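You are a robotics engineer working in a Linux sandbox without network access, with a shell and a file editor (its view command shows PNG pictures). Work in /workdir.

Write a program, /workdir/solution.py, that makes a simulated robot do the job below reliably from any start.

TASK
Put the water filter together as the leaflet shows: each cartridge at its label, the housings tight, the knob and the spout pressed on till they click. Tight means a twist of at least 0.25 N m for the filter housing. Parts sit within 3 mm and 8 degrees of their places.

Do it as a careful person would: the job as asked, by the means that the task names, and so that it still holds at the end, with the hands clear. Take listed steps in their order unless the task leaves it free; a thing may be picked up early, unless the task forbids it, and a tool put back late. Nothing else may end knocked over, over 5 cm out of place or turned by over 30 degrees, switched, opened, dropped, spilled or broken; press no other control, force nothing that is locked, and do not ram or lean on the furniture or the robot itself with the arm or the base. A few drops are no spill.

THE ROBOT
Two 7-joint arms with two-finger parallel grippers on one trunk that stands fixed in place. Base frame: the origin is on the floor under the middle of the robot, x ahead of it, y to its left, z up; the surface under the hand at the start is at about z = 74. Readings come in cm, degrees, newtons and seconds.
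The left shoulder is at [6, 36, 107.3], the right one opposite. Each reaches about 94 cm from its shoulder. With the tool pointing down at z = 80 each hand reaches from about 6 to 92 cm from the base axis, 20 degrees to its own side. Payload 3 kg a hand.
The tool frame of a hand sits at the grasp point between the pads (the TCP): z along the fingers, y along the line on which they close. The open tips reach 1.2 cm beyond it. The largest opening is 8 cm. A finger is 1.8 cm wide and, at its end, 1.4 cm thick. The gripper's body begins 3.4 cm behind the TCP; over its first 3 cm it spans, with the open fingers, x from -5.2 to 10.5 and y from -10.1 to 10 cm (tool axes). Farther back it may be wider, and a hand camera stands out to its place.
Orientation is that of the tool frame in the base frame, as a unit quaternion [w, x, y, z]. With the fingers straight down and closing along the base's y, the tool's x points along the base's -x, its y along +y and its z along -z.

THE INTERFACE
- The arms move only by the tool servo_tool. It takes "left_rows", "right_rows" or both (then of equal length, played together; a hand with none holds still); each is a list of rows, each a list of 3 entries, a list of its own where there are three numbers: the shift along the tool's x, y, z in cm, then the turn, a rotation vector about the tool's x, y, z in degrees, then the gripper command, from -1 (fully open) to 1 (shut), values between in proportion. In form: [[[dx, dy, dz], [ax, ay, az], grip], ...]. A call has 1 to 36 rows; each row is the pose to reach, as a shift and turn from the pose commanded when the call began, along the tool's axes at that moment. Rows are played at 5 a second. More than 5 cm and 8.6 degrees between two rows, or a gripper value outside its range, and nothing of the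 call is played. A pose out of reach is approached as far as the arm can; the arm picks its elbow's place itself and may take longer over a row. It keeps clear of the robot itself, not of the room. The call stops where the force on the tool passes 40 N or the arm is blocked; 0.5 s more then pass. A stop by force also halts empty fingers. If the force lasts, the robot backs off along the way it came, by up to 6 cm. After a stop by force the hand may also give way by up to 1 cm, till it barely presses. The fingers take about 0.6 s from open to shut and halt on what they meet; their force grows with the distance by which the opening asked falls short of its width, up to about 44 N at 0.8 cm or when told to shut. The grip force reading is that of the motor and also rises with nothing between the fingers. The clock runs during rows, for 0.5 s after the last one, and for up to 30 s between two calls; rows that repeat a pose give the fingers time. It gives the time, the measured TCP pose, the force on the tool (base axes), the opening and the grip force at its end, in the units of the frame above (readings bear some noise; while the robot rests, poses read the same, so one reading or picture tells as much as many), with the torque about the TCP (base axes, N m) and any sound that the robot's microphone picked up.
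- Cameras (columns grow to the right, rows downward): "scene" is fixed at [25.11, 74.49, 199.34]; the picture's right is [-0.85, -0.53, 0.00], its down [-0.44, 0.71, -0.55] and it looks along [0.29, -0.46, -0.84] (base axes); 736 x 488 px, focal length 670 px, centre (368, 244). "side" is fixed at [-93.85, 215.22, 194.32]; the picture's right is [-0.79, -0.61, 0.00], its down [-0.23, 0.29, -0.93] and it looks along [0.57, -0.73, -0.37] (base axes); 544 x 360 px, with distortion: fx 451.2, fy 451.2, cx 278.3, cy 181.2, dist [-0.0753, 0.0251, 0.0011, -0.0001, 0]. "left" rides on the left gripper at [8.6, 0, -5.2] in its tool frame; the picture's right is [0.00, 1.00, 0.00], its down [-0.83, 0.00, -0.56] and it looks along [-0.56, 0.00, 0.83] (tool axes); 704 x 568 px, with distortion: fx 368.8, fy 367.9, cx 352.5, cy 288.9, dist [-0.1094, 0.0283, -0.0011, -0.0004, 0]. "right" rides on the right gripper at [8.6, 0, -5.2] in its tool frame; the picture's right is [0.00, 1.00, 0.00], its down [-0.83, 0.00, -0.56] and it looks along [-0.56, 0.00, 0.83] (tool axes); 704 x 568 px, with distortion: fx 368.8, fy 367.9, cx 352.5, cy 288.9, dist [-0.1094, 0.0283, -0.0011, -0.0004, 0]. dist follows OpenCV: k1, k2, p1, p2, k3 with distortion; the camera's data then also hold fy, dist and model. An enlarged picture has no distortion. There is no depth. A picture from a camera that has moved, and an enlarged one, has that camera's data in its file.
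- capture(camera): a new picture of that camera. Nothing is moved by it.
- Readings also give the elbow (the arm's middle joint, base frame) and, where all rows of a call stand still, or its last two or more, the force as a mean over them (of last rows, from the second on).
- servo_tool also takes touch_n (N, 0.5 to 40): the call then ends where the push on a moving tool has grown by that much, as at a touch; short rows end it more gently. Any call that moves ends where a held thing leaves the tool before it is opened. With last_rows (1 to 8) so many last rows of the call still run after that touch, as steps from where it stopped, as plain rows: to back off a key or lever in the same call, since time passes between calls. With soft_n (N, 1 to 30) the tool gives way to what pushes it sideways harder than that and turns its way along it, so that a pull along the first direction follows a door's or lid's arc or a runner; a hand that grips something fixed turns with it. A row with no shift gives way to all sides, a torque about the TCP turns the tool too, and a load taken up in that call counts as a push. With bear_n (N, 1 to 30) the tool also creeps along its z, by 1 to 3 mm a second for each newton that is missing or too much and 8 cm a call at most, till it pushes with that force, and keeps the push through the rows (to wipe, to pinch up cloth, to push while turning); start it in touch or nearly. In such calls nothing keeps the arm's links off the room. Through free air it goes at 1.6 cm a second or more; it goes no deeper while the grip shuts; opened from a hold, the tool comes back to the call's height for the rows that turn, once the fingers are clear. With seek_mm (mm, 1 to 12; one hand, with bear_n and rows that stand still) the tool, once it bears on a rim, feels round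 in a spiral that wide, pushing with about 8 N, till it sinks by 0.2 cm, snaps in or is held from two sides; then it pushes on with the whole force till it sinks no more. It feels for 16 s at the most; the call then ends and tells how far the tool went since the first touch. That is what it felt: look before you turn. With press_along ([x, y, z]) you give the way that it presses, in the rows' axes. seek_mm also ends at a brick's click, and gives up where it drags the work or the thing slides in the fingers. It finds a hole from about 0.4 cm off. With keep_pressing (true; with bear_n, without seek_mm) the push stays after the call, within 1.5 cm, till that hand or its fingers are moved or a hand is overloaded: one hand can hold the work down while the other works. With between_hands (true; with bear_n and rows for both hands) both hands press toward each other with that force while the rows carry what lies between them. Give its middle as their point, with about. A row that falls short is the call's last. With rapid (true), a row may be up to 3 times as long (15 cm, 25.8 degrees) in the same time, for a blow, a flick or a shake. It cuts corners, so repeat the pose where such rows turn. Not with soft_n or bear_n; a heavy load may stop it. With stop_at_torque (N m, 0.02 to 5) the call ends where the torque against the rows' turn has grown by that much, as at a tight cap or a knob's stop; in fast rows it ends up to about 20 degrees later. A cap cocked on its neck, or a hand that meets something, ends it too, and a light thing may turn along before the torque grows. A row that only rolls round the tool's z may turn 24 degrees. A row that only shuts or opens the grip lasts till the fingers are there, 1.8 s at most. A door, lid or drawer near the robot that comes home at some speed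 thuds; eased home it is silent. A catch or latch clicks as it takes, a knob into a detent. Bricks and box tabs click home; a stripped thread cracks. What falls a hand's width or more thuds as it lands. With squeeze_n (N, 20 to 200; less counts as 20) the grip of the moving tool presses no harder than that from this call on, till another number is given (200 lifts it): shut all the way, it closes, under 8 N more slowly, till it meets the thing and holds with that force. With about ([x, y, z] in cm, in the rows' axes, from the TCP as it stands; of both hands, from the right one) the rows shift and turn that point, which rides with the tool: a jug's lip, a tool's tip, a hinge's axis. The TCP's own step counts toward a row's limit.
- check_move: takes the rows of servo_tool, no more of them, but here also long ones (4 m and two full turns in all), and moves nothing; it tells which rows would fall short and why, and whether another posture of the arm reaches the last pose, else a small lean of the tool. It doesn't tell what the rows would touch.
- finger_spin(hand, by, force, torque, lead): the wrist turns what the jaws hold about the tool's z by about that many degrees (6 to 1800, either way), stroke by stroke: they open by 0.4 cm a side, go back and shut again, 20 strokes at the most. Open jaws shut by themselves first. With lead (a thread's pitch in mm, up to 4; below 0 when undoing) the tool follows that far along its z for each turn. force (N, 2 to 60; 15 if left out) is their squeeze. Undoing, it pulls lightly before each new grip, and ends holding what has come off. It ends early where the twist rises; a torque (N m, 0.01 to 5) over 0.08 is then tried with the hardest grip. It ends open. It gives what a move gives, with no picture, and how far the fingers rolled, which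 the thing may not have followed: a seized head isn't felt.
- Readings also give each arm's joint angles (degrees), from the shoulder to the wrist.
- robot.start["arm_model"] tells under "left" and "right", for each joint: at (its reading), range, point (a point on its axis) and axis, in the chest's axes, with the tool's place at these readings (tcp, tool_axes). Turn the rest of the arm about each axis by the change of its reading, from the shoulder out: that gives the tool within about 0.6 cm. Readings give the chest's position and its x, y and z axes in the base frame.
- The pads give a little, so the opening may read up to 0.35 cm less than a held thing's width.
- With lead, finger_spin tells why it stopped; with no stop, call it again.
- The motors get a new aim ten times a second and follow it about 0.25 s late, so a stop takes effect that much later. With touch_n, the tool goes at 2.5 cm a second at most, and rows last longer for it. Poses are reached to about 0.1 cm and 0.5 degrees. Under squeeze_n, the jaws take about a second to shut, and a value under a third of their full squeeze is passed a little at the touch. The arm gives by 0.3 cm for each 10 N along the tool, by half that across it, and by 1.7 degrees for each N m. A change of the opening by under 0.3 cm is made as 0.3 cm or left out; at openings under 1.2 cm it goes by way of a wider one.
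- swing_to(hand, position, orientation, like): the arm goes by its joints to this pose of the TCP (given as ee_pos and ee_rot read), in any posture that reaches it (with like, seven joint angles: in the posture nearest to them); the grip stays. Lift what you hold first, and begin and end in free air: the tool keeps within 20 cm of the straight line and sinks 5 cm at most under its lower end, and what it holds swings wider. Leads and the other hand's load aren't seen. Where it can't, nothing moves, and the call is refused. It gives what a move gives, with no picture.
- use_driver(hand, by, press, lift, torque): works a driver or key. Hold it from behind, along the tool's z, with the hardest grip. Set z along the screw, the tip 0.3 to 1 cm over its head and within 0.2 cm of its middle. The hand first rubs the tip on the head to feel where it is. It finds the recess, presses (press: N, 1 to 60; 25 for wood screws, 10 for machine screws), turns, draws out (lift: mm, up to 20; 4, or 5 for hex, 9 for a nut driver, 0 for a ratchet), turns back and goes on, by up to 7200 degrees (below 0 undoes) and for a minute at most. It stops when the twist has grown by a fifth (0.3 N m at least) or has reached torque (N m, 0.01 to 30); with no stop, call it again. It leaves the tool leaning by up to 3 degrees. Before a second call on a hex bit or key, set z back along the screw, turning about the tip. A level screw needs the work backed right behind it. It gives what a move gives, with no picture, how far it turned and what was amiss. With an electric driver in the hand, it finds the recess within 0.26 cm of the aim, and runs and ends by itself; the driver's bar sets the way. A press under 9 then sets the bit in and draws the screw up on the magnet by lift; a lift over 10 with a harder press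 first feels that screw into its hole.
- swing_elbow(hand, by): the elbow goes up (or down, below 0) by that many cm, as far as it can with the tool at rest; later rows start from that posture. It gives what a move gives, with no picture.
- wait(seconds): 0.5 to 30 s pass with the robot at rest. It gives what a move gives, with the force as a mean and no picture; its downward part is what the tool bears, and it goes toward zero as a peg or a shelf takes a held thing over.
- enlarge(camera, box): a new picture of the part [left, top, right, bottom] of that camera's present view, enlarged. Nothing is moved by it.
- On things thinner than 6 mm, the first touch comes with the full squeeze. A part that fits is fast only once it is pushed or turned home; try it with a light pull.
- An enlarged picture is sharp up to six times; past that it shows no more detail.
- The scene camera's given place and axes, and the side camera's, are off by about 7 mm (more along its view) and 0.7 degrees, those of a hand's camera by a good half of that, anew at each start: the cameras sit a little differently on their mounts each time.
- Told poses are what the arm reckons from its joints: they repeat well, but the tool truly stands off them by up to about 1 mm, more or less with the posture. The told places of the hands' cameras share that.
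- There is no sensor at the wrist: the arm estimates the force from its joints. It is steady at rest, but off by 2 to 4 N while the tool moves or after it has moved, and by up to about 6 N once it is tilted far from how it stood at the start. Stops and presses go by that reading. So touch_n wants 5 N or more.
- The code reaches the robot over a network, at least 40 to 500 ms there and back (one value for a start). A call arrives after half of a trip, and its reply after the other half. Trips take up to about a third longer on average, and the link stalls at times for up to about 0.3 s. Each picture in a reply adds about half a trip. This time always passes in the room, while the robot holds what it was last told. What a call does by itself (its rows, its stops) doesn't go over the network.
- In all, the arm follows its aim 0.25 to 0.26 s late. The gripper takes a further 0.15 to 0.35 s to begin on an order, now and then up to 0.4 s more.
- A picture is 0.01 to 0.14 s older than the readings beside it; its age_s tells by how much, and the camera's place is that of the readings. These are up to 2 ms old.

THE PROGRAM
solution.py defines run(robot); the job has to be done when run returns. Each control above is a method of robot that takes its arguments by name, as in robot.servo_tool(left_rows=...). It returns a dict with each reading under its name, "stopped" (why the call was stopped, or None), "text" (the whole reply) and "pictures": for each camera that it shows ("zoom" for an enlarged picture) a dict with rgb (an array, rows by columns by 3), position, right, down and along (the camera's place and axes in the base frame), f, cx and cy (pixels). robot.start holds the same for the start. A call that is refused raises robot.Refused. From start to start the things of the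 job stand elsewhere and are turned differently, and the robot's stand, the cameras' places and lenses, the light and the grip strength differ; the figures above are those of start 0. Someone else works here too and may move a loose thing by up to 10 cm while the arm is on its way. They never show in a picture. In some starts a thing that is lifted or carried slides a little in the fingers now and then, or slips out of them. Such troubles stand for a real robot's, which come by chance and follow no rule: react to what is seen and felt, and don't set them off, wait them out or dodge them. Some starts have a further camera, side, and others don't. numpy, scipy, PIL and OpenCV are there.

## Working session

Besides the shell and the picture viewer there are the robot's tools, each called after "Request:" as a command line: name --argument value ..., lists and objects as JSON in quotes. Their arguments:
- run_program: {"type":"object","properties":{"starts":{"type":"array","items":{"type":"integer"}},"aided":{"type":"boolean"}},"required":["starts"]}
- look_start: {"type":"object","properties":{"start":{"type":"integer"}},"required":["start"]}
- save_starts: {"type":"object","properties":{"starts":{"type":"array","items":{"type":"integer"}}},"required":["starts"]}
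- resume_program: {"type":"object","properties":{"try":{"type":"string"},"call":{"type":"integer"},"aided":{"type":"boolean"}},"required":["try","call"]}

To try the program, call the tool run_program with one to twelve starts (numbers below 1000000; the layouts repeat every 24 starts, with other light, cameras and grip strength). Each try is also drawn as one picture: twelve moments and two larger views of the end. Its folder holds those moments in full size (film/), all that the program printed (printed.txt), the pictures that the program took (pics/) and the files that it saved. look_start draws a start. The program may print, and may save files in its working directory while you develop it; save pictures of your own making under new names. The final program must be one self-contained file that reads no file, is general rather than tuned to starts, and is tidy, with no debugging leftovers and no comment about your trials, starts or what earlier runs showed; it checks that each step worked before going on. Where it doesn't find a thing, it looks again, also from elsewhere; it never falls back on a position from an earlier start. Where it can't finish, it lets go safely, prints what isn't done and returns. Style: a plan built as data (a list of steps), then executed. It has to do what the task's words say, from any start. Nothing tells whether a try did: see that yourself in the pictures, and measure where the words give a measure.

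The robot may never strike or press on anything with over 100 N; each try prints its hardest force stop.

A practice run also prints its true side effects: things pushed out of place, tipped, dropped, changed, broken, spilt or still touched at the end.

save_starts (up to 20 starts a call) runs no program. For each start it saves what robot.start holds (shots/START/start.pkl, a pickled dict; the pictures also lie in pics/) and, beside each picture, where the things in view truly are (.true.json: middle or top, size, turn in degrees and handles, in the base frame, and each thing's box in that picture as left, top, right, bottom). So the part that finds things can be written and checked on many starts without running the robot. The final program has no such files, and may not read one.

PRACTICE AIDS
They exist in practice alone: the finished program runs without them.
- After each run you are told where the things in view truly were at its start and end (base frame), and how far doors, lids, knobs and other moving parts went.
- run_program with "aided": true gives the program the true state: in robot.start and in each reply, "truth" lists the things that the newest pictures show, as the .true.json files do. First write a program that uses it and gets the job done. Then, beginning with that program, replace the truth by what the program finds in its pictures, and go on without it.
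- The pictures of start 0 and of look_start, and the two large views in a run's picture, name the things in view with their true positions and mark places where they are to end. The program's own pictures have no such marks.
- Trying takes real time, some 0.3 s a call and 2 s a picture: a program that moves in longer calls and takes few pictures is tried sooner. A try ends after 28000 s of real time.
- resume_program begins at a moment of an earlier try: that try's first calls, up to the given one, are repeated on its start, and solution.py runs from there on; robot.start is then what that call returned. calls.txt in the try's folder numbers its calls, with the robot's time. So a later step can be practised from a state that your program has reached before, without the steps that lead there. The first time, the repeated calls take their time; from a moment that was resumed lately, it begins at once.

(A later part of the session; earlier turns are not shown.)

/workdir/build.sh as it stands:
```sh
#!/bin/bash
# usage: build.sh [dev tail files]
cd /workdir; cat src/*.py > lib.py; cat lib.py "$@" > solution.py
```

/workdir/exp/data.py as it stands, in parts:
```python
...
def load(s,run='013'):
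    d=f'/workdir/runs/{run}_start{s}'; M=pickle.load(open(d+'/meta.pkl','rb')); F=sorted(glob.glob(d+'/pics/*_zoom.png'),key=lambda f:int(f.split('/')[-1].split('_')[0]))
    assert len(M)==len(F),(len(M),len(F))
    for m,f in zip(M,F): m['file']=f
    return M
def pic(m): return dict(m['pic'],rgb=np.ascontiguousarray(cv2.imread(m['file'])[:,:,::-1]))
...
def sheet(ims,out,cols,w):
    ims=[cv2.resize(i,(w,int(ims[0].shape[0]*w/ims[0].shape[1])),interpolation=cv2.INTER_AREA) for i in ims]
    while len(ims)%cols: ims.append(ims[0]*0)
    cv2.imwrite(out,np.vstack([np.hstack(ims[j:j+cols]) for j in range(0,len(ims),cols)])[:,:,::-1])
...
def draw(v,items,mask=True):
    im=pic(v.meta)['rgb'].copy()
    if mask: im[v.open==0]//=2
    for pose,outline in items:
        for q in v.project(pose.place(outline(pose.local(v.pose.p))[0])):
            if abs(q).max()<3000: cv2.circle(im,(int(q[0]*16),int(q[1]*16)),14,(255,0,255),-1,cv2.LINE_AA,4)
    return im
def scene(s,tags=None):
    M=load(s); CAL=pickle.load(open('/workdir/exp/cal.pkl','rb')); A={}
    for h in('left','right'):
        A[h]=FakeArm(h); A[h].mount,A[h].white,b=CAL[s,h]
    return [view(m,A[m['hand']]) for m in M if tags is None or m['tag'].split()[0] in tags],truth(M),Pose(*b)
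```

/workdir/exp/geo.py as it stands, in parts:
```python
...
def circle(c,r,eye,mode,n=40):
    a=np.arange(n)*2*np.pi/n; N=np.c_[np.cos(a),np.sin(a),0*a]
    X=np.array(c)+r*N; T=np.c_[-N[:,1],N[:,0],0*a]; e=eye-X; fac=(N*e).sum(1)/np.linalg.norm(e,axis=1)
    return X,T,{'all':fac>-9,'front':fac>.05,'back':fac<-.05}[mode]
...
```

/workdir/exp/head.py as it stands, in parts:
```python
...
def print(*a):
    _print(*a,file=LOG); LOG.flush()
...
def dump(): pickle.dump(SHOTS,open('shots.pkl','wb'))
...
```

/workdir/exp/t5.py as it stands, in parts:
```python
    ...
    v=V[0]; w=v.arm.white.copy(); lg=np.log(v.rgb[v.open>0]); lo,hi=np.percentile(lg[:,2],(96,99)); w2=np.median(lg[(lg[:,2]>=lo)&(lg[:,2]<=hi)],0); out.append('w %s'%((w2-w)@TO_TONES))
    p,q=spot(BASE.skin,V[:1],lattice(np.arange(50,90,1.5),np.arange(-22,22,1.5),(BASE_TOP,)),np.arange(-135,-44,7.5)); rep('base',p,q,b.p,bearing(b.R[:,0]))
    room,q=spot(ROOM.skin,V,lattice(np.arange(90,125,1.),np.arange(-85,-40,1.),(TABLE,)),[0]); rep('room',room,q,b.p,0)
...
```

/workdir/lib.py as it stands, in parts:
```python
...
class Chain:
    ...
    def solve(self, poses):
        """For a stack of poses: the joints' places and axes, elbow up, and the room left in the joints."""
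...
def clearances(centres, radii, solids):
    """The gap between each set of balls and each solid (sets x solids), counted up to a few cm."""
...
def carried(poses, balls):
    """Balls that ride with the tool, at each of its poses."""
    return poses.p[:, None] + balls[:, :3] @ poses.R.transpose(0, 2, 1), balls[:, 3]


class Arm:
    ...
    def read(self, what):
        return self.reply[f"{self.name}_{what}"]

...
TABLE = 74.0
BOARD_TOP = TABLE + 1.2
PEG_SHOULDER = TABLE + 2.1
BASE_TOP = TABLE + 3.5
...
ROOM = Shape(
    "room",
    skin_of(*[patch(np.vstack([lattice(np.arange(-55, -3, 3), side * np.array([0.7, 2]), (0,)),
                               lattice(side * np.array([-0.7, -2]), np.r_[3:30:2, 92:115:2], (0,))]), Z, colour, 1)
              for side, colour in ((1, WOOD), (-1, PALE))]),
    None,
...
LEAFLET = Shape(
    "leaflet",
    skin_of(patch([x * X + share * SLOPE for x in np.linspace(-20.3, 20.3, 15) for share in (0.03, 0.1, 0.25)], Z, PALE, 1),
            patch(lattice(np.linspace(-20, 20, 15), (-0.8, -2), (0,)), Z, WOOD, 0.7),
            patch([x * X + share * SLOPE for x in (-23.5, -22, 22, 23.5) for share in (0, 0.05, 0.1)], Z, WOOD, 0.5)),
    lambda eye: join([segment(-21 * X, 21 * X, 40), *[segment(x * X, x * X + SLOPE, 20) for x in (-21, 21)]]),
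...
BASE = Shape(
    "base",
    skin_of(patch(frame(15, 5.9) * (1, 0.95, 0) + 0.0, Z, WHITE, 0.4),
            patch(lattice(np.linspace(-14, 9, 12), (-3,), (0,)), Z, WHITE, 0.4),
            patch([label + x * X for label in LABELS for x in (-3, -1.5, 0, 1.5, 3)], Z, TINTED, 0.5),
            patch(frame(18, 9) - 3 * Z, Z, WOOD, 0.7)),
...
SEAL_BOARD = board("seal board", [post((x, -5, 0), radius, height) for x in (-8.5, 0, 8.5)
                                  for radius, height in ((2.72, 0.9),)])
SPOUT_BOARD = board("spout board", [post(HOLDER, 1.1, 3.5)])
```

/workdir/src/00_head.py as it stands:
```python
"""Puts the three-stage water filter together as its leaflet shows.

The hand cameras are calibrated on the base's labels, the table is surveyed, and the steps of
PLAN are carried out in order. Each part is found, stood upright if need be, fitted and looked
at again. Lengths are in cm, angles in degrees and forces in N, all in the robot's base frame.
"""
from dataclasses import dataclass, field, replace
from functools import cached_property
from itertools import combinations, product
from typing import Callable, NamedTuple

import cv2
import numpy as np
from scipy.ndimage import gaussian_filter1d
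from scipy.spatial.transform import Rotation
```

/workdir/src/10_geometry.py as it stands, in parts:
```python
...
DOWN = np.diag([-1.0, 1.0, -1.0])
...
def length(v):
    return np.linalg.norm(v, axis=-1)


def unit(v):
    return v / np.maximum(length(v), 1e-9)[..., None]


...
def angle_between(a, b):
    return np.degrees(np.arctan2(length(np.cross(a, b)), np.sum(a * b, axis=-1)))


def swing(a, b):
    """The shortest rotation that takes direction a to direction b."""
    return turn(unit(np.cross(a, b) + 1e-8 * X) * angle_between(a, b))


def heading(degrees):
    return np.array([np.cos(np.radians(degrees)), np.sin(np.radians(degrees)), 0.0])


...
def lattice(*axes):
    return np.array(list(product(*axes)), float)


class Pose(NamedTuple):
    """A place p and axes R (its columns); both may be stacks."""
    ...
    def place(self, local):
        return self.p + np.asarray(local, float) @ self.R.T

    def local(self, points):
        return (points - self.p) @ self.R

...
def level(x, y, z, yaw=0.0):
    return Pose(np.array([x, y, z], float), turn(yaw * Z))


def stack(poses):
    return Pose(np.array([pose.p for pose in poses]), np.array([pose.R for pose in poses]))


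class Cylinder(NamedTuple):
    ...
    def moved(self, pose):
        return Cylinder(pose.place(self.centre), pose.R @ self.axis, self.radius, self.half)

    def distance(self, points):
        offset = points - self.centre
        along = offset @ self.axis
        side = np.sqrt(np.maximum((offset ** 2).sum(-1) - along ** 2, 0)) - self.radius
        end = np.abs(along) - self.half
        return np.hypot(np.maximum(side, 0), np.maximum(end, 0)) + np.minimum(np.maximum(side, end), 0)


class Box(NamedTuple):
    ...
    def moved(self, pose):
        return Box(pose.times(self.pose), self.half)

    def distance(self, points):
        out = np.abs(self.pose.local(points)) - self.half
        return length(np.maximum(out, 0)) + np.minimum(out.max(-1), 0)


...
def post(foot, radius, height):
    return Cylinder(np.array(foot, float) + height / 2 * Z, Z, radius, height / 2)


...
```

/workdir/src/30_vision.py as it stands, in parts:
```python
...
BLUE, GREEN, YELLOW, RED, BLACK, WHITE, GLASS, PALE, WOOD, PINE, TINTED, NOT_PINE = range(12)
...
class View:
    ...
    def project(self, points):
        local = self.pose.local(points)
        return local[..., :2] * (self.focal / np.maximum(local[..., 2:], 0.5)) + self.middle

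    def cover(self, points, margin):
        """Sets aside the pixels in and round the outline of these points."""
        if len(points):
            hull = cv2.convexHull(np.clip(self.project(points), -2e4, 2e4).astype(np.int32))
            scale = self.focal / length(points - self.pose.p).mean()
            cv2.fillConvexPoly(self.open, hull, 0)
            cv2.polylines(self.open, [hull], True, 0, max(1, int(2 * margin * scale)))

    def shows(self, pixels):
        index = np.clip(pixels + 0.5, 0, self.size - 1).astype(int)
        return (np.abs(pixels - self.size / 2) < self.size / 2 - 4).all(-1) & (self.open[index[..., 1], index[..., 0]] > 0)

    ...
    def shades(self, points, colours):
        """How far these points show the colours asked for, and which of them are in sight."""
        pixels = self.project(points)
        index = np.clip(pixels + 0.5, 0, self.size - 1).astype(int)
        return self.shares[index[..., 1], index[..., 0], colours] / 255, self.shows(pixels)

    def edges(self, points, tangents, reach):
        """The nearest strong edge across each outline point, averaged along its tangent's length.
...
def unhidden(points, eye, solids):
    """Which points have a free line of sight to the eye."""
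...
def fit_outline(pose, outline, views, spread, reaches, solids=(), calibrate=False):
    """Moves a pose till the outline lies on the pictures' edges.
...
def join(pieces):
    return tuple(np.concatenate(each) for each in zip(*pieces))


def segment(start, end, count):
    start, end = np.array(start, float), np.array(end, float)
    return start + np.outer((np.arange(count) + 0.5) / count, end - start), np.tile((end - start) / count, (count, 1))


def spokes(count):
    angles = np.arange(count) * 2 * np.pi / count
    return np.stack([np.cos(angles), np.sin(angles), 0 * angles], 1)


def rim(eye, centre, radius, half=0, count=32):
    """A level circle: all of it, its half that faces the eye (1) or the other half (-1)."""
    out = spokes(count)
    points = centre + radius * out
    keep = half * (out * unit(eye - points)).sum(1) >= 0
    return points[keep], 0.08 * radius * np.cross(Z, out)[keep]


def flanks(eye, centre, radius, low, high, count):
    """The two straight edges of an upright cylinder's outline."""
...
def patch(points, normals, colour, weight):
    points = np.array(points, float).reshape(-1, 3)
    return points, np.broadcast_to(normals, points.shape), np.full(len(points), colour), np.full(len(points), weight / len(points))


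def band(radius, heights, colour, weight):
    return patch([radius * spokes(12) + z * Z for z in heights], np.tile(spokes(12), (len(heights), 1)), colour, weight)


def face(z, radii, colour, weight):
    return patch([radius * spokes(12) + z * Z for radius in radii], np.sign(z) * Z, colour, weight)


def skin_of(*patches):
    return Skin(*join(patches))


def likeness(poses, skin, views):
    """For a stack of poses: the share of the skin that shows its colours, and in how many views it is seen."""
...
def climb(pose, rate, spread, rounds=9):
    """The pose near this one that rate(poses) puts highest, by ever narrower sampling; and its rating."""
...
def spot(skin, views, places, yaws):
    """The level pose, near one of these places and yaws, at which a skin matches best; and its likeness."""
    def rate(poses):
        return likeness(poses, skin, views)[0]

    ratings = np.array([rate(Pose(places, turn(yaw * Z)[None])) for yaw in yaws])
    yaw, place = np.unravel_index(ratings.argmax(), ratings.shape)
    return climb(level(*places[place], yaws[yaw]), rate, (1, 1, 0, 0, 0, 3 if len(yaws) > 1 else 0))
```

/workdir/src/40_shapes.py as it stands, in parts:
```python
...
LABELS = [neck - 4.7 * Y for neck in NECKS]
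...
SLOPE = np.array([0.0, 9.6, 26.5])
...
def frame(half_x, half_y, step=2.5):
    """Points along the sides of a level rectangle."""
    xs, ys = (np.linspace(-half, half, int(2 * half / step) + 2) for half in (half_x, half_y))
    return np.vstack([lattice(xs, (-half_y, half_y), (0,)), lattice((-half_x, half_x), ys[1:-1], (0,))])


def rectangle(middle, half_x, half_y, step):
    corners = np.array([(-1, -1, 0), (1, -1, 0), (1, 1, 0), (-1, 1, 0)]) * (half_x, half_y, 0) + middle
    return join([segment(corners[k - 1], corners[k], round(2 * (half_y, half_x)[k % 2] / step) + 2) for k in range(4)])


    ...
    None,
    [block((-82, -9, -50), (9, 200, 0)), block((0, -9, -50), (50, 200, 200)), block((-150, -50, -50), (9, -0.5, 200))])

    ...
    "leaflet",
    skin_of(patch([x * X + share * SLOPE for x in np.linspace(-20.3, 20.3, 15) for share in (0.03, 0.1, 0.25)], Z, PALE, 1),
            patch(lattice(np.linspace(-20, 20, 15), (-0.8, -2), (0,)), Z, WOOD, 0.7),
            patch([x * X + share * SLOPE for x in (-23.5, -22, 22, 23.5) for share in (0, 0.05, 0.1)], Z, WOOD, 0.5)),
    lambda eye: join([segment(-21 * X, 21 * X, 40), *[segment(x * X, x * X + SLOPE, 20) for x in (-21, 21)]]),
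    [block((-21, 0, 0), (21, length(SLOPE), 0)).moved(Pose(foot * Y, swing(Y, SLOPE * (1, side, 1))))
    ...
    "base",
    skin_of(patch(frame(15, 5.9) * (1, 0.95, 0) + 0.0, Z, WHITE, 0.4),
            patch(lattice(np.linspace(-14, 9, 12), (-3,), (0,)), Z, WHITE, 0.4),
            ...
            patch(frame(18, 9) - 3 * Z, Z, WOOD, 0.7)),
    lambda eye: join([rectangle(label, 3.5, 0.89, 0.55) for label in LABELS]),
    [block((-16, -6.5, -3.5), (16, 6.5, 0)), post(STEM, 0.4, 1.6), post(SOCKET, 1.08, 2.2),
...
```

```bash
cd /workdir && python3 - <<'E'
p='src/30_vision.py'; s=open(p).read()
a=s.index('    yaw, place = np.unravel')
s=s[:a]+'''    spread = (1, 1, 0, 0, 0, 3 if len(yaws) > 1 else 0)
    return max((climb(level(*places[ratings[k].argmax()], yaws[k]), rate, spread) for k in np.argsort(ratings.max(1))[-3:]),
               key=lambda found: found[1])
'''
open(p,'w').write(s)
p='src/40_shapes.py'; s=open(p).read()
a=s.index('    skin_of(patch([x * X + share * SLOPE'); b=s.index('    lambda eye: join([segment(-21')
s=s[:a]+'''    skin_of(patch([x * X + 0.04 * SLOPE for x in np.linspace(-20.3, 20.3, 15)], Z, WHITE, 1),
            patch(lattice(np.linspace(-20, 20, 15), (-0.8, -2), (0,)), Z, WOOD, 0.7),
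            *[patch([side * x * X + share * SLOPE for side in (-1, 1) for share in np.arange(0.03, 0.4, 0.05)], Z, colour, 0.6)
              for x, colour in ((19, WHITE), (20.5, WHITE), (22, TINTED))]),
'''+s[b:]
a=s.index('    skin_of(patch(frame(15, 5.9)'); b=s.index('    lambda eye: join([rectangle(label')
s=s[:a]+'''    skin_of(patch(frame(15.3, 5.9), Z, WHITE, 1), patch(frame(17, 7.5), Z, TINTED, 0.6),
            patch(lattice(np.linspace(-14, 9, 12), (-3.3,), (0,)), Z, WHITE, 0.3),
            patch([label + (x, y, 0) for label in LABELS for x in (-3.1, 0, 3.1) for y in (-0.6, 0.6)], Z, TINTED, 0.5),
            patch(frame(19, 10) - 3.5 * Z, Z, WOOD, 0.5)),
'''+s[b:]
s=s.replace("(9, -0.5, 200)","(9, 0, 200)")
open(p,'w').write(s)
E
./build.sh; cd exp; export OMP_NUM_THREADS=1 OPENBLAS_NUM_THREADS=1; sed -i 's/np.arange(50,90,1.5),np.arange(-22,22,1.5),(BASE_TOP,)),np.arange(-135,-44,7.5)/np.arange(50,90,1.),np.arange(-22,22,1.5),(BASE_TOP,)),np.arange(-135,-44,6)/' t5.py; python3 t5.py | grep base
```

```text
24 w [0.01 0.01 0.  ] base [-0.2  0. ] 0.1 q0.87 room [ 34.3 -61.2] 0.0 q0.85 leaf [0.4 0.2] -0.4 q0.93  [ 0.3 -0.2] 0.5 q0.76
25 w [0.01 0.01 0.09] base [ 0.1 -0.2] -0.5 q0.81 room [ 38.8 -60. ] 0.0 q0.90 leaf [0.7 0. ] -0.1 q0.91  [ 0.4 -0. ] 0.0 q0.76
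26 w [ 0.01 -0.   -0.07] base [0. 0.] -0.1 q0.86 room [ 34.8 -60.6] 0.0 q0.93 leaf [0.4 0.2] -0.5 q0.94  [ 0.2 -0.1] -0.0 q0.78
27 w [0.   0.   0.08] base [0.1 0.2] 0.2 q0.86 room [ 37.  -60.9] 0.0 q0.92 leaf [ 0.7 -0.1] 0.5 q0.94  [0.3 0. ] 0.4 q0.81
28 w [ 0.   -0.   -0.01] base [-0.1  0.1] 0.2 q0.87 room [ 36.3 -59.9] 0.0 q0.93 leaf [ 0.6 -0.4] 0.4 q0.95  [ 0.3 -0.1] 0.4 q0.80
29 w [ 0.01 -0.   -0.12] base [0.  0.1] 0.3 q0.87 room [ 38.1 -60. ] 0.0 q0.93 leaf [0.6 0.4] 0.1 q0.88  [0.2 0.1] 0.0 q0.73
30 w [ 0.    0.   -0.08] base [ 0.1 -0.1] -0.1 q0.87 room [ 34.8 -60.9] 0.0 q0.92 leaf [0.4 0.2] -1.2 q0.92  [ 0.2 -0.1] -0.2 q0.78
31 w [ 0.01 -0.    0.03] base [ 0.1 -0. ] -0.2 q0.87 room [ 34.5 -60.1] 0.0 q0.93 leaf [ 0.5 -0.1] 0.2 q0.93  [ 0.3 -0. ] -0.1 q0.78
32 w [0.01 0.   0.05] base [ 0.1 -0.1] 0.3 q0.86 room [ 38. -61.] 0.0 q0.93 leaf [0.6 0.2] 0.7 q0.90  [0.3 0. ] 0.6 q0.76
33 w [ 0.01 -0.   -0.01] base [-0.2 -0.1] -0.0 q0.83 room [ 35.4 -59.8] 0.0 q0.92 leaf [0.3 0.3] -0.1 q0.95  [ 0.2 -0. ] 0.8 q0.79
34 w [ 0.   -0.01 -0.1 ] base [-0.1 -0.1] 0.3 q0.86 room [ 39.4 -59.7] 0.0 q0.93 leaf [0.5 0.2] -0.2 q0.89  [0.3 0.1] -0.1 q0.73
35 w [ 0.01 -0.   -0.  ] base [0.2 0.1] -0.1 q0.86 room [ 34.  -60.5] 0.0 q0.92 leaf [ 0.7 -0.3] 0.6 q0.94  [ 0.3 -0.1] -0.0 q0.68
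```

```bash
cd /workdir && cat > src/50_parts.py <<'E'


# ----------------------------------------------------------------------------------- the parts
# A part's axes: z along its axis, toward the end that is up when it is fitted; from its middle.

@dataclass(eq=False)
class Kind(Shape):
    """A kind of part."""
    radius: float
    half: float
    colour: int                 # what it is spotted by
    anchor: float = 0.0         # where along its axis that colour is
    hole: float = 0.0           # the radius of a ring's hole
    reversible: bool = False
    squeeze: float = 25.0

    @cached_property
    def balls(self):
        """Points on its surface, as balls of no size."""
        points = []
        for solid in self.solids:
            ring = solid.radius * spokes(12) @ swing(Z, solid.axis).T
            points += [solid.centre + along * solid.axis + ring
                       for along in np.linspace(-solid.half, solid.half, int(solid.half * 1.2) + 2)]
        return np.pad(np.vstack(points), ((0, 0), (0, 1)))


def turned(walls, seams=(), holes=()):
    """The outline of a round part: its walls (radius, low, high), seams between colours, and holes in its ends."""
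    def outline(eye):
        pieces = [flanks(eye, 0 * Z, radius, low, high, int(2 * (high - low)) + 1) for radius, low, high in walls]
        for radius, z in ((walls[0][0], walls[0][1]), (walls[-1][0], walls[-1][2])):
            pieces.append(rim(eye, z * Z, radius, -1 if z * (eye[2] - z) > 0 else 1))
        pieces += [rim(eye, z * Z, radius, 1) for radius, z in seams]
        pieces += [rim(eye, z * Z, radius, count=int(8 + 12 * radius)) for radius, z in holes
                   if np.sign(z) * unit(eye - z * Z)[2] > 0.3]
        return join(pieces)
    return outline


def cartridge(name, colour):
    return Kind(name, skin_of(band(1.85, (-3.7, -2, 0, 2, 3.7), colour, 1), face(4.75, (0.9, 1.6), WHITE, 0.5),
                              face(-4.75, (0.9, 1.6), WHITE, 0.5)),
                turned([(1.9, -4.75, 4.75)], [(1.9, -4.35), (1.9, 4.35)], [(0.55, -4.75), (0.55, 4.75)]),
                [post(-4.75 * Z, 1.9, 9.5)], 1.9, 4.75, colour, reversible=True)


CARTRIDGES = [cartridge("sediment cartridge", YELLOW), cartridge("carbon cartridge", BLACK),
              cartridge("mineral cartridge", GREEN)]

HOUSING = Kind("housing",
               skin_of(band(2.8, (4.2, 5.3), BLUE, 1), face(5.65, (1, 2.5), BLUE, 1), face(-5.65, (2.3,), GLASS, 0.2),
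                       band(2.6, (-5.2, -3.5, -1, 2), GLASS, 1.2)),
               turned([(2.7, -5.65, 3.85), (2.87, 3.85, 5.65)], [(2.87, 3.85)]),
               [post(-5.65 * Z, 2.75, 9.5), post(3.85 * Z, 2.9, 1.8)], 2.9, 5.65, BLUE, anchor=4.75, squeeze=30)

KNOB = Kind("knob", skin_of(band(1.35, (-0.8, 0, 0.8), BLUE, 1), face(1.1, (0.7, 1.25), BLUE, 0.7), face(-1.1, (0.8, 1.25), BLUE, 0.7)),
            turned([(1.38, -1.1, 1.1)]), [post(-1.1 * Z, 1.4, 2.2)], 1.4, 1.1, BLUE)

COLLAR = Kind("collar",
              skin_of(*[face(z, radii, colour, weight) for z in (-0.7, 0.7)
                        for radii, colour, weight in (((1.3, 1.65), PALE, 1), ((0.75,), WOOD, 0.3), ((2.2,), WOOD, 0.7))]),
              turned([(1.8, -0.7, 0.7)], holes=[(radius, z) for radius in (1.15, 1.8) for z in (-0.7, 0.7)]),
              [post(-0.7 * Z, 1.8, 1.4)], 1.8, 0.7, PALE, anchor=0.7, hole=1.15, reversible=True)

SEAL = Kind("seal", skin_of(face(0.2, (2.55, 2.75), RED, 1), face(-0.2, (2.55, 2.75), RED, 1)),
            turned([(2.9, -0.2, 0.2)], holes=[(2.4, -0.2), (2.4, 0.2)]),
            [post(-0.2 * Z, 2.9, 0.4)], 2.9, 0.2, RED, anchor=0.2, hole=2.4, reversible=True)


@dataclass(eq=False)
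class Thing:
    shape: Shape
    pose: Pose

    def solids(self):
        return [solid.moved(self.pose) for solid in self.shape.solids]

    @property
    def tilt(self):
        return angle_between(self.pose.R[:, 2], Z)


def seeds(kind, views, solids, low, high):
    """Places between two corners where the views agree on the kind's colour, the likeliest first."""
    heights = TABLE + (np.arange(0.4, 5.6, 0.55) if kind.hole else np.arange(1, 17, 1.2))
    grid = np.stack(np.meshgrid(np.arange(low[0], high[0], 0.5), np.arange(low[1], high[1], 0.5), heights, indexing="ij"), -1)
    total, looks = np.zeros((2, *grid.shape[:3]), np.float32)
    for view in views:
        shares, seen = view.shades(grid.astype(np.float32), kind.colour)
        total += shares * seen
        looks += seen
    off = np.hypot(*np.mgrid[-4:4.1:0.5, -4:4.1:0.5])
    zones = [(off < 1.1, 1)]
    if kind.hole:
        zones = [((kind.hole < off) & (off < kind.radius), 1), (abs(off - kind.radius - 0.6) < 0.3, -0.7), (off < kind.hole - 0.4, -0.3)]
    votes = cv2.filter2D(total / (looks + 0.7), -1, sum(weight * zone / zone.sum() for zone, weight in zones))
    points, votes = grid[votes > 0.15], votes[votes > 0.15]
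    for solid in solids:
        free = solid.distance(points) > -0.2
        points, votes = points[free], votes[free]
    while len(points):
        seed = points[votes.argmax()]
        yield seed
        apart = length((points - seed) * (1, 1, 0.6)) > 2.2
        points, votes = points[apart], votes[apart]


def rating(kind, views, solids):
    """Rates poses by their likeness, less for being sunk into things or afloat over them."""
    def rate(poses):
        gap = clearances(*carried(poses, kind.balls), solids).min(1)
        return likeness(poses, kind.skin, views)[0] - 0.3 * np.maximum(-gap - 0.25, 0) - 0.15 * np.maximum(gap - 0.3, 0)
    return rate


def refit(kind, pose, views, solids):
    """The pose fitted to the part's edges, set level on what it stands on; and the share of them found."""
    tilting = min(12 / kind.half, 12)
    pose, share = fit_outline(pose, kind.outline, views, (0.6, 0.6, 0.6, tilting, tilting, 1e-3), (0.5, 0.4, 0.3, 0.2, 0.15), solids)
    if kind.reversible and pose.R[2, 2] < 0:
        pose = Pose(pose.p, pose.R @ DOWN)
    up = np.sign(pose.R[2, 2])
    floor = min((TABLE, BOARD_TOP, PEG_SHOULDER, BASE_TOP), key=lambda z: abs(z + kind.half - pose.p[2]))
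    if angle_between(up * pose.R[:, 2], Z) < 1 + 0.7 * tilting and abs(floor + kind.half - pose.p[2]) < 0.45:
        pose = Pose(np.append(pose.p[:2], floor + kind.half), np.eye(3) if up > 0 else DOWN)
        pose, share = fit_outline(pose, kind.outline, views, (0.3, 0.3, *[1e-3] * 4), (0.3, 0.2, 0.12, 0.1), solids)
    return pose, share


def search(kind, views, solids, low, high):
    """The pose of the likeliest part of this kind between two corners, or None."""
    rate = rating(kind, views, solids)
    axes = [Z, -Z] + [heading(angle) for angle in range(0, 360, 15)]
    resting = np.array([swing(Z, axis) for axis in axes[:1 if kind.hole else None]])
    tilting = min(30 / kind.half, 15)
    found = []
    for seed in islice(seeds(kind, views, solids, low, high), 6):
        starts = Pose(np.vstack([seed + rise * Z - kind.anchor * resting[:, :, 2] for rise in (-1, 0, 1)]), np.vstack([resting] * 3))
        ratings = rate(starts)
        found += [climb(Pose(starts.p[k], starts.R[k]), rate, (0.6, 0.6, 0.6, tilting, tilting, 0))
                  for k in np.argsort(ratings)[-3:] if ratings[k] > 0.15]
    found = [(*refit(kind, pose, views, solids), score) for pose, score in sorted(found, key=lambda each: -each[1])[:4] if score > 0.45]
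    found = [(pose, share, rate(stack([pose]))[0]) for pose, share, score in found]
    return max(found, key=lambda each: each[1] + each[2], default=None)
E
sed -i 's/from itertools import combinations, product/from itertools import combinations, islice, product/' src/00_head.py
./build.sh; cd exp; export OMP_NUM_THREADS=1 OPENBLAS_NUM_THREADS=1; cat > t6.py <<'E'
from data import *
import time
ims=[]; OUT={}
NAMES={'housing':'filter housing','knob':'flow knob','collar':'spout collar','seal':'housing seal'}
for s in map(int,sys.argv[1:]):
    V,T,b=scene(s,('first','survey',)); N={t['name']:t for t in T}; t0=time.time()
    t=N['water filter leaflet']; F=[Thing(BASE,b),Thing(ROOM,level(b.p[0]+36,b.p[1]-60.5,74)),Thing(LEAFLET,level(*level(*t['centre'][:2],74,t['yaw']).place(-9.65*Y),t['yaw']))]
    F+=[Thing(sh,level(*N[n]['centre'][:2],75.2,N[n]['yaw'])) for sh,n in((SEAL_BOARD,'cartridge board'),(SPOUT_BOARD,'housing board'))]
    P=[]; print(s)
    for kind in [HOUSING]*3+CARTRIDGES+[KNOB,COLLAR]+[SEAL]*3:
        t1=time.time(); S=[x for f in F+P for x in f.solids()]
        r=search(kind,V,S,(35,-75),(105,65))
        if r is None: print('   ',kind.name,'NONE'); continue
        th=Thing(kind,r[0]); P.append(th); n=NAMES.get(kind.name,kind.name)
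        t=min([t for t in T if t['name']==n],key=lambda t:length(th.pose.p-t['centre'])); e=th.pose.p-t['centre']; et=(th.tilt-t['tilt'])
        if kind.reversible: et=min(th.tilt,180-th.tilt)-min(t['tilt'],180-t['tilt'])
        print('   %-9s'%kind.name[:8],e,'tilt %d %+.1f share %.2f like %.2f  %.1fs'%(t['tilt'],et,r[1],r[2],time.time()-t1),'<<<<<' if length(e)>.45 or abs(et)>5 else '')
        if kind in(HOUSING,KNOB):
            for v in V: v.cover(th.pose.place(kind.balls[kind.balls[:,2]>(3.5 if kind is HOUSING else -9),:3]),.15)
    OUT[s]=[(p.shape.name,tuple(p.pose)) for p in F+P]
    ims+=[draw(v,[(p.pose,p.shape.outline) for p in P]) for v in (V[1],V[7])]
    pickle.dump(OUT[s],open(f'world{s}.pkl','wb'))
sheet(ims,'../v/a%s.png'%sys.argv[1],4,480)
E
python3 t6.py 24 25 26 27 28 29 > o1.txt & python3 t6.py 30 31 32 33 34 35 > o2.txt; wait; head -24 o1.txt; grep -h -E '^[0-9]|<<<|NONE' o1.txt o2.txt
```

```text
24
   housing   [ 0.03 -0.11  0.05] tilt 0 +0.0 share 0.46 like 0.92  5.3s 
   housing   [ 0.18 -0.14 -0.15] tilt 89 +0.8 share 0.59 like 0.95  4.3s 
   housing   [-0.07  0.    0.64] tilt 89 +4.8 share 0.57 like 0.65  4.0s <<<<<
   sediment  [-0.22 -0.16  0.05] tilt 0 +0.0 share 0.77 like 0.93  4.6s 
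   carbon c  [-0.12 -0.14  0.05] tilt 0 +0.0 share 0.77 like 0.92  4.4s 
   mineral   [-0.1  -0.19  0.05] tilt 0 +0.0 share 0.76 like 0.90  4.3s 
   knob      [ 0.04 -0.14 -0.  ] tilt 0 +0.0 share 0.81 like 0.89  3.2s 
   collar    [ 0.11 -0.12  0.  ] tilt 0 +0.0 share 0.78 like 0.93  3.4s 
   seal      [-0.11 -0.21  0.  ] tilt 0 +0.0 share 0.72 like 0.89  2.5s 
   seal      [-0.11 -0.21  0.  ] tilt 0 +0.0 share 0.72 like 0.89  2.3s 
   seal      [-0.11 -0.21  0.  ] tilt 0 +0.0 share 0.72 like 0.89  1.8s 
25
   housing   [-0.19  0.03  0.22] tilt 89 +2.7 share 0.65 like 0.93  2.8s 
   housing   [0.06 0.03 0.07] tilt 89 +0.7 share 0.80 like 0.94  2.4s 
   housing   [-0.16  0.06  0.42] tilt 80 +2.8 share 0.72 like 0.83  2.7s <<<<<
   sediment  [ 0.18 -0.07  0.13] tilt 0 +3.2 share 0.79 like 0.94  2.7s 
   carbon c  [-0.06 -0.16  0.05] tilt 0 +0.0 share 0.77 like 0.89  4.1s 
   mineral   [ 0.05 -0.08  0.05] tilt 0 +0.0 share 0.79 like 0.92  3.9s 
   knob      [-0.1  -0.06  0.  ] tilt 0 +0.0 share 0.75 like 0.88  1.9s 
   collar    [-0.08  0.03  0.23] tilt 34 -1.1 share 0.84 like 0.93  2.1s 
   seal      [ 0.04 -0.13  0.  ] tilt 0 +0.0 share 0.61 like 0.88  1.8s 
   seal      [ 0.04 -0.13  0.  ] tilt 0 +0.0 share 0.61 like 0.88  1.8s 
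   seal      [ 0.04 -0.13  0.  ] tilt 0 +0.0 share 0.61 like 0.88  2.3s 
24
   housing   [-0.07  0.    0.64] tilt 89 +4.8 share 0.57 like 0.65  4.0s <<<<<
25
   housing   [-0.16  0.06  0.42] tilt 80 +2.8 share 0.72 like 0.83  2.7s <<<<<
26
   housing   [-0.38  0.14  0.31] tilt 96 +3.2 share 0.72 like 0.94  3.8s <<<<<
27
   knob      [-0.04  0.05 -0.  ] tilt 0 +180.0 share 0.83 like 0.89  4.1s <<<<<
28
   knob      [-0.09 -0.02  0.14] tilt 0 +94.2 share 0.52 like 0.86  2.6s <<<<<
29
   mineral   [-1.43  1.89  3.26] tilt 90 -68.7 share 0.17 like 0.86  2.8s <<<<<
   knob      [-0.03  0.11 -0.11] tilt 90 -71.4 share 0.68 like 0.75  2.1s <<<<<
30
   housing   [-0.12  0.08  0.08] tilt 89 +5.4 share 0.70 like 0.88  3.0s <<<<<
   knob      [-0.16 -0.05  0.52] tilt 0 +96.4 share 0.55 like 0.86  2.1s <<<<<
31
   mineral   [-0.04  0.65  0.64] tilt 90 -12.4 share 0.53 like 0.63  2.7s <<<<<
   knob      [-0.03  0.02 -0.  ] tilt 0 +180.0 share 0.88 like 0.90  2.0s <<<<<
32
33
   knob      [0.27 0.22 0.3 ] tilt 0 +100.6 share 0.39 like 0.91  2.4s <<<<<
34
35
   knob      [-0.1 -0.  -0. ] tilt 0 +180.0 share 0.79 like 0.90  2.3s <<<<<
```

```bash
cd /workdir/exp; export OMP_NUM_THREADS=1 OPENBLAS_NUM_THREADS=1; cat > t7.py <<'E'
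from data import *
K={k.name:k for k in [HOUSING,KNOB,COLLAR,SEAL,BASE,ROOM,LEAFLET,SEAL_BOARD,SPOUT_BOARD]+CARTRIDGES}
NAMES={'housing':'filter housing','knob':'flow knob','collar':'spout collar','seal':'housing seal'}
def world(s): return [Thing(K[n],Pose(*p)) for n,p in pickle.load(open(f'/workdir/exp/world{s}.pkl','rb'))]
def crop(v,th,R,n=400):
    c=th.pose.p; q=v.project(c); r=R*v.focal/length(c-v.pose.p); k=r/(n/2); A=np.array([[k,0,q[0]-r],[0,k,q[1]-r]])
    im=cv2.warpAffine(pic(v.meta)['rgb'],A,(n,n),flags=cv2.WARP_INVERSE_MAP|cv2.INTER_CUBIC); im=np.clip(im*(170/np.percentile(im,98)),0,255).astype('u1')
    for p in (v.project(th.pose.place(th.shape.outline(th.pose.local(v.pose.p))[0]))-q+r)/k: cv2.circle(im,(int(p[0]*16),int(p[1]*16)),18,(255,0,255),-1,cv2.LINE_AA,4)
    return im
if __name__=='__main__':
  ims=[]
  for s,names in ((25,('housing','knob','collar')),(32,('housing','sediment cartridge','seal')),(26,('carbon cartridge',))):
    V,T,b=scene(s,('close',)); W=world(s); done=set()
    for th in W[5:]:
        if th.shape.name not in names or (th.shape is SEAL and 1 in done): continue
        if th.shape is SEAL: done.add(1)
        vs=[v for v in V if length(np.array(v.meta['target'])-th.pose.p)<2]
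        if not vs: continue
        th.pose,q=refit(th.shape,th.pose,vs,[x for o in W if o is not th for x in o.solids()])
        t=min(T,key=lambda t:length(th.pose.p-t['centre'])); print(s,th.shape.name,th.pose.p-t['centre'],th.tilt.round(1),t['tilt'],q)
        ims+=[crop(v,th,1.35*np.hypot(th.shape.radius,th.shape.half)) for v in vs]
  sheet(ims[:20],'../v/a.png',5,400)
E
python3 t7.py
```

```text
25 housing [-0.11  0.02  0.07] 91.5 89 0.5383601372742373
25 housing [-0.07  0.01  0.09] 90.1 89 0.6272055753102364
25 housing [-0.05 -0.1  -0.02] 82.6 80 0.7089327625524882
25 knob [-0.07 -0.06 -0.  ] 0.0 0 0.8152173913043478
25 collar [-0.05  0.03  0.13] 33.5 34 0.8150888877332534
32 housing [0.02 0.09 0.05] 0.0 0 0.34860953641827686
32 housing [-0.07  0.24 -0.02] 92.7 90 0.5262219104316788
32 housing [-0.17  0.13 -0.08] 93.0 89 0.751947198247878
32 sediment cartridge [-0.08 -0.01  0.05] 0.0 0 0.7695660227695872
32 seal [-0.07 -0.06 -0.  ] 0.0 0 0.6172670303294532
26 carbon cartridge [ 0.06 -0.05 -0.16] 88.4 90 0.7649807445577507
```

View /workdir/v/a.png

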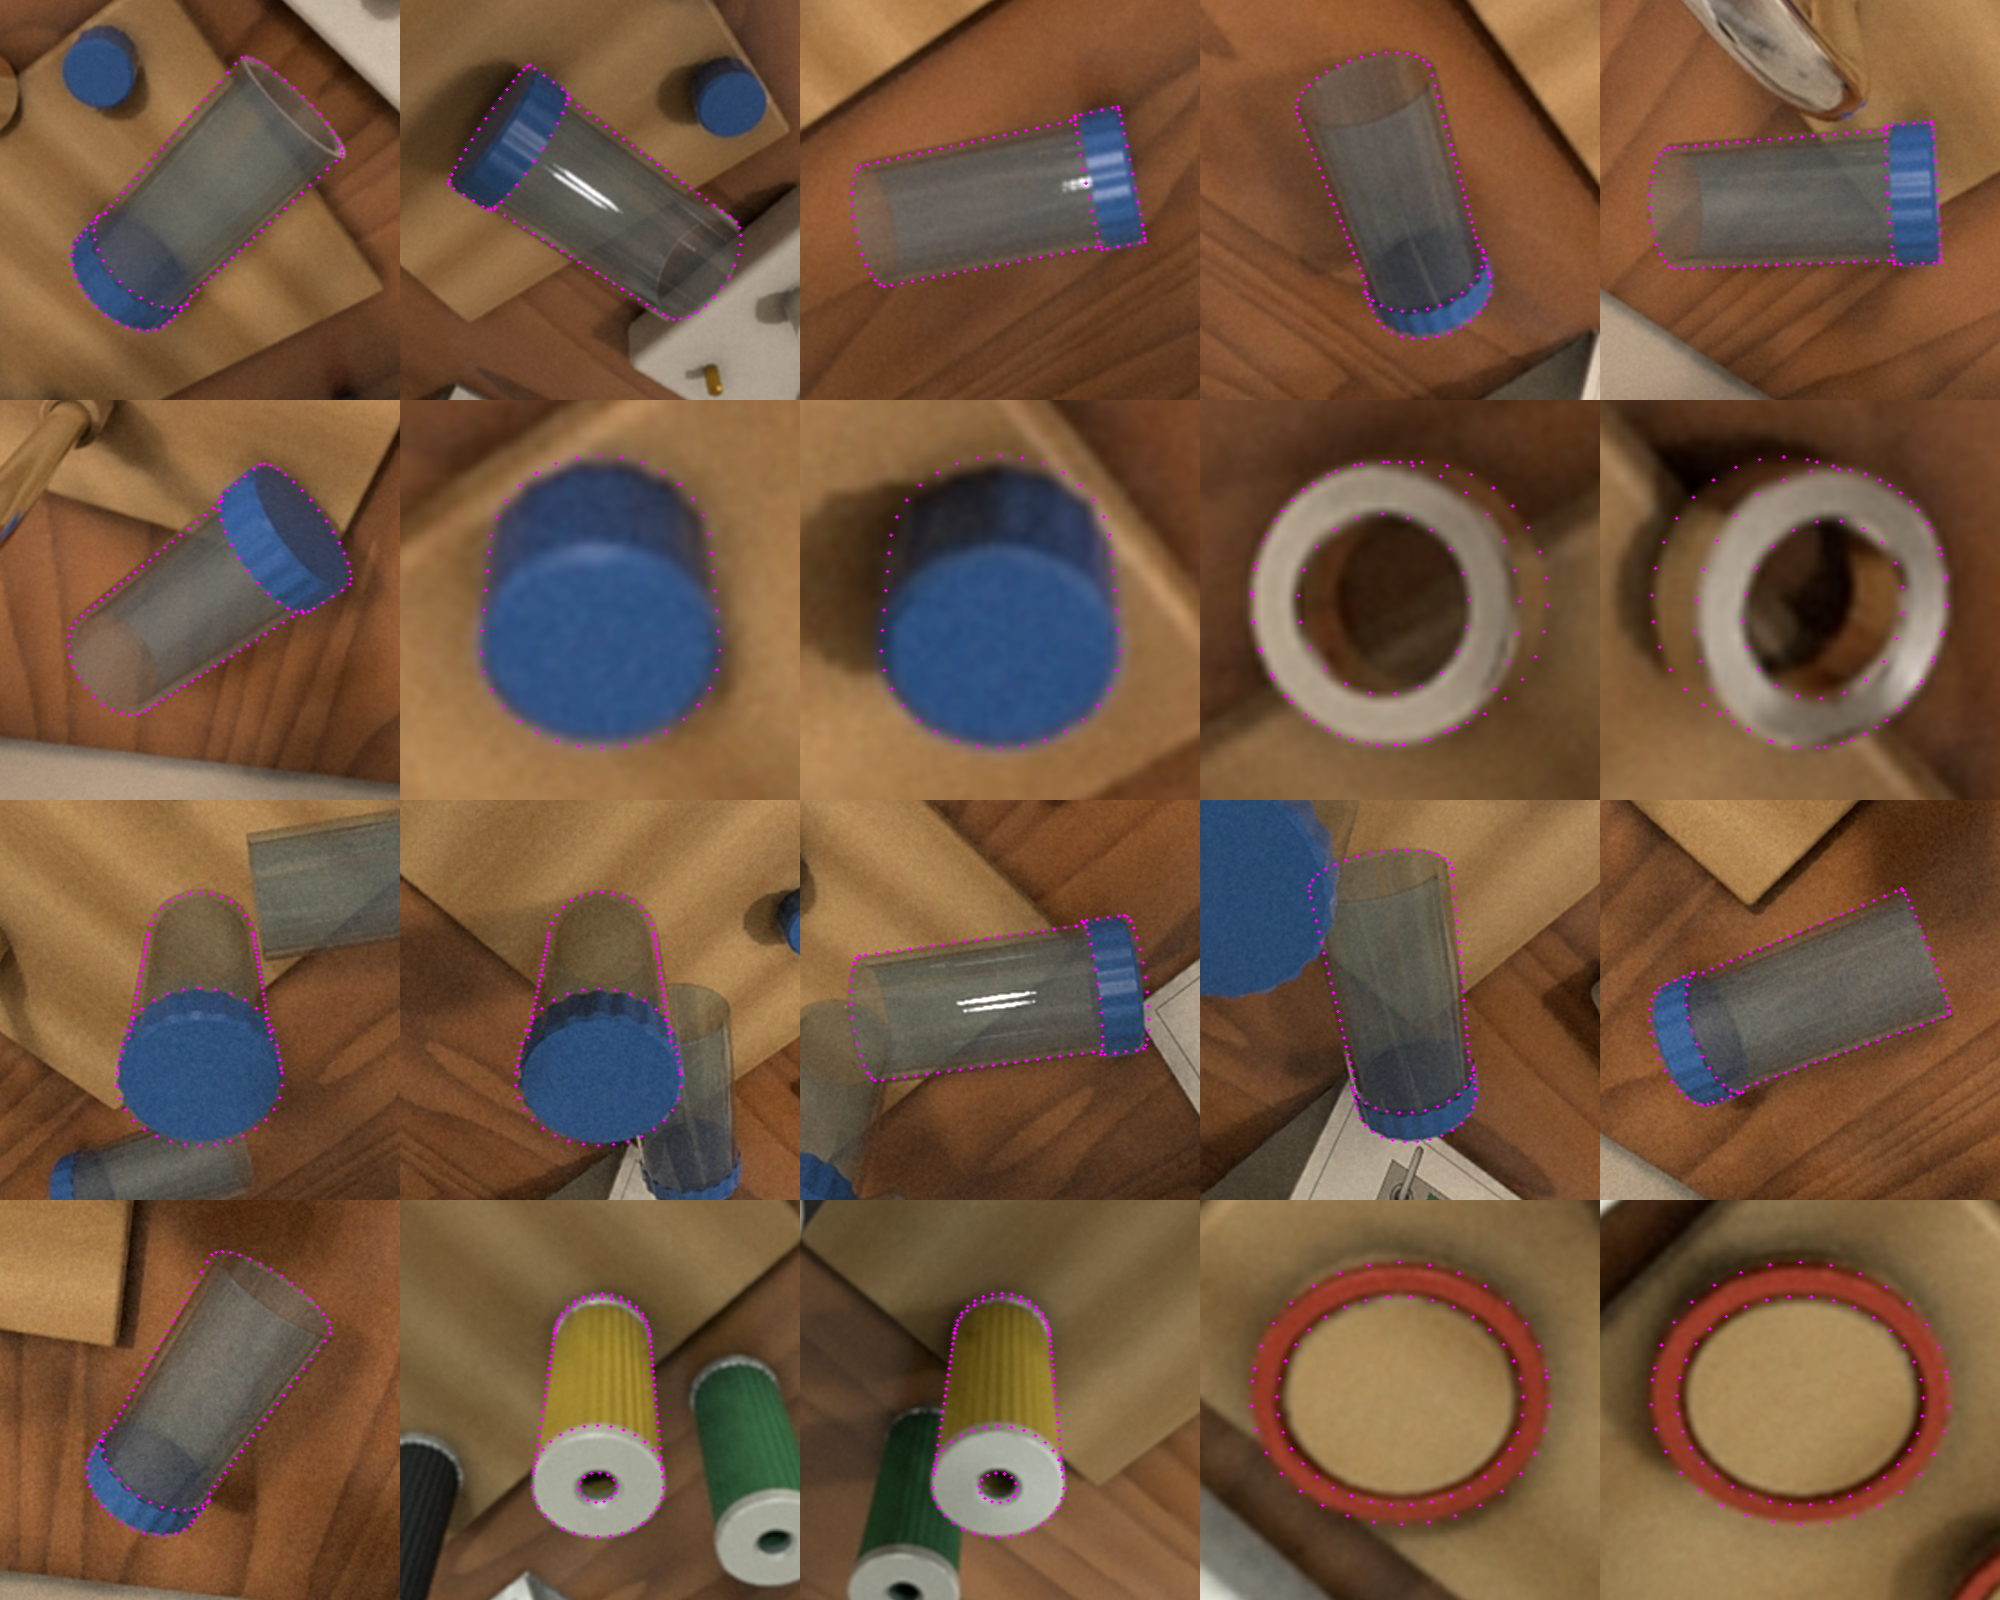

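```bash
cd /workdir/exp; export OMP_NUM_THREADS=1 OPENBLAS_NUM_THREADS=1; cat > t8.py <<'E'
from t7 import *
from collections import defaultdict
D=defaultdict(list)
for s in range(24,36):
    V,T,b=scene(s,('close',)); W=world(s)
    for th in W[5:]:
        vs=[v for v in V if length(np.array(v.meta['target'])-th.pose.p)<1]
        if len(vs)<2: continue
        S=[x for o in W if o is not th and length(o.pose.p-th.pose.p)>.5 for x in o.solids()]
        th.pose,q=refit(th.shape,th.pose,vs,S)
        t=min(T,key=lambda t:length(th.pose.p-t['centre']))
        if length(th.pose.p-t['centre'])>.3 or abs(t['tilt']-th.tilt)>5: continue
        for v in vs:
            loc,tan=th.shape.outline(th.pose.local(v.pose.p)); p=th.pose.place(loc); ok=v.shows(v.project(p))&unhidden(p,v.pose.p,S)
            off,ac,st=v.edges(p,tan@th.pose.R.T,.2); d=(off[:,None]*ac)@th.pose.R; al=ac@th.pose.R
            for l,tt,o,a,k,w in zip(loc,tan,off,al,ok,st):
                if not k or w<.08: continue
                r=np.hypot(*l[:2]); key=(th.shape.name.split()[-1],round(r,2),'flank' if abs(tt[2])>1e-6 else round(l[2],2))
                D[key].append((o,a@(l*(1,1,0))/r,a[2]))
for k,v in sorted(D.items(),key=str):
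    v=np.array(v); x=np.zeros(2)
    for _ in range(20):
        w=1/(1+((v[:,0]-v[:,1:]@x)/.04)**2)**2; x=np.linalg.solve(v[:,1:].T@(v[:,1:]*w[:,None])+1e-3*np.eye(2),v[:,1:].T@(w*v[:,0]))
    print(k,len(v),'dr,dz',x.round(3),'mad %.3f'%np.median(abs(v[:,0]-v[:,1:]@x)))
E
python3 t8.py
```

```text
('cartridge', np.float64(0.55), np.float64(4.75)) 817 dr,dz [-0.  -0.1] mad 0.031
('cartridge', np.float64(1.9), 'flank') 2677 dr,dz [-0.04 -0.  ] mad 0.035
('cartridge', np.float64(1.9), np.float64(-4.35)) 955 dr,dz [ 0.01 -0.1 ] mad 0.066
('cartridge', np.float64(1.9), np.float64(-4.75)) 990 dr,dz [-0.06 -0.01] mad 0.044
('cartridge', np.float64(1.9), np.float64(4.35)) 1010 dr,dz [-0.01 -0.06] mad 0.029
('cartridge', np.float64(1.9), np.float64(4.75)) 1068 dr,dz [-0.01  0.01] mad 0.030
('collar', np.float64(1.15), np.float64(0.7)) 497 dr,dz [-0.03 -0.07] mad 0.036
('collar', np.float64(1.8), 'flank') 143 dr,dz [-0.03 -0.  ] mad 0.039
('collar', np.float64(1.8), np.float64(-0.7)) 252 dr,dz [-0.09 -0.13] mad 0.049
('collar', np.float64(1.8), np.float64(0.7)) 1097 dr,dz [-0.01 -0.  ] mad 0.024
('housing', np.float64(2.7), 'flank') 1863 dr,dz [-0.  0.] mad 0.039
('housing', np.float64(2.7), np.float64(-5.65)) 591 dr,dz [0.01 0.  ] mad 0.031
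('housing', np.float64(2.87), 'flank') 539 dr,dz [ 0.02 -0.  ] mad 0.051
('housing', np.float64(2.87), np.float64(3.85)) 878 dr,dz [0.   0.03] mad 0.053
('housing', np.float64(2.87), np.float64(5.65)) 1044 dr,dz [-0.04 -0.01] mad 0.040
('knob', np.float64(1.38), 'flank') 100 dr,dz [-0.01  0.  ] mad 0.014
('knob', np.float64(1.38), np.float64(-1.1)) 150 dr,dz [-0.02  0.13] mad 0.021
('knob', np.float64(1.38), np.float64(1.1)) 170 dr,dz [ 0.   -0.07] mad 0.016
('seal', np.float64(2.4), np.float64(0.2)) 2004 dr,dz [-0.08 -0.09] mad 0.049
('seal', np.float64(2.9), 'flank') 144 dr,dz [ 0. -0.] mad 0.019
('seal', np.float64(2.9), np.float64(-0.2)) 948 dr,dz [-0.    0.02] mad 0.016
('seal', np.float64(2.9), np.float64(0.2)) 1356 dr,dz [-0.  -0.1] mad 0.021
```

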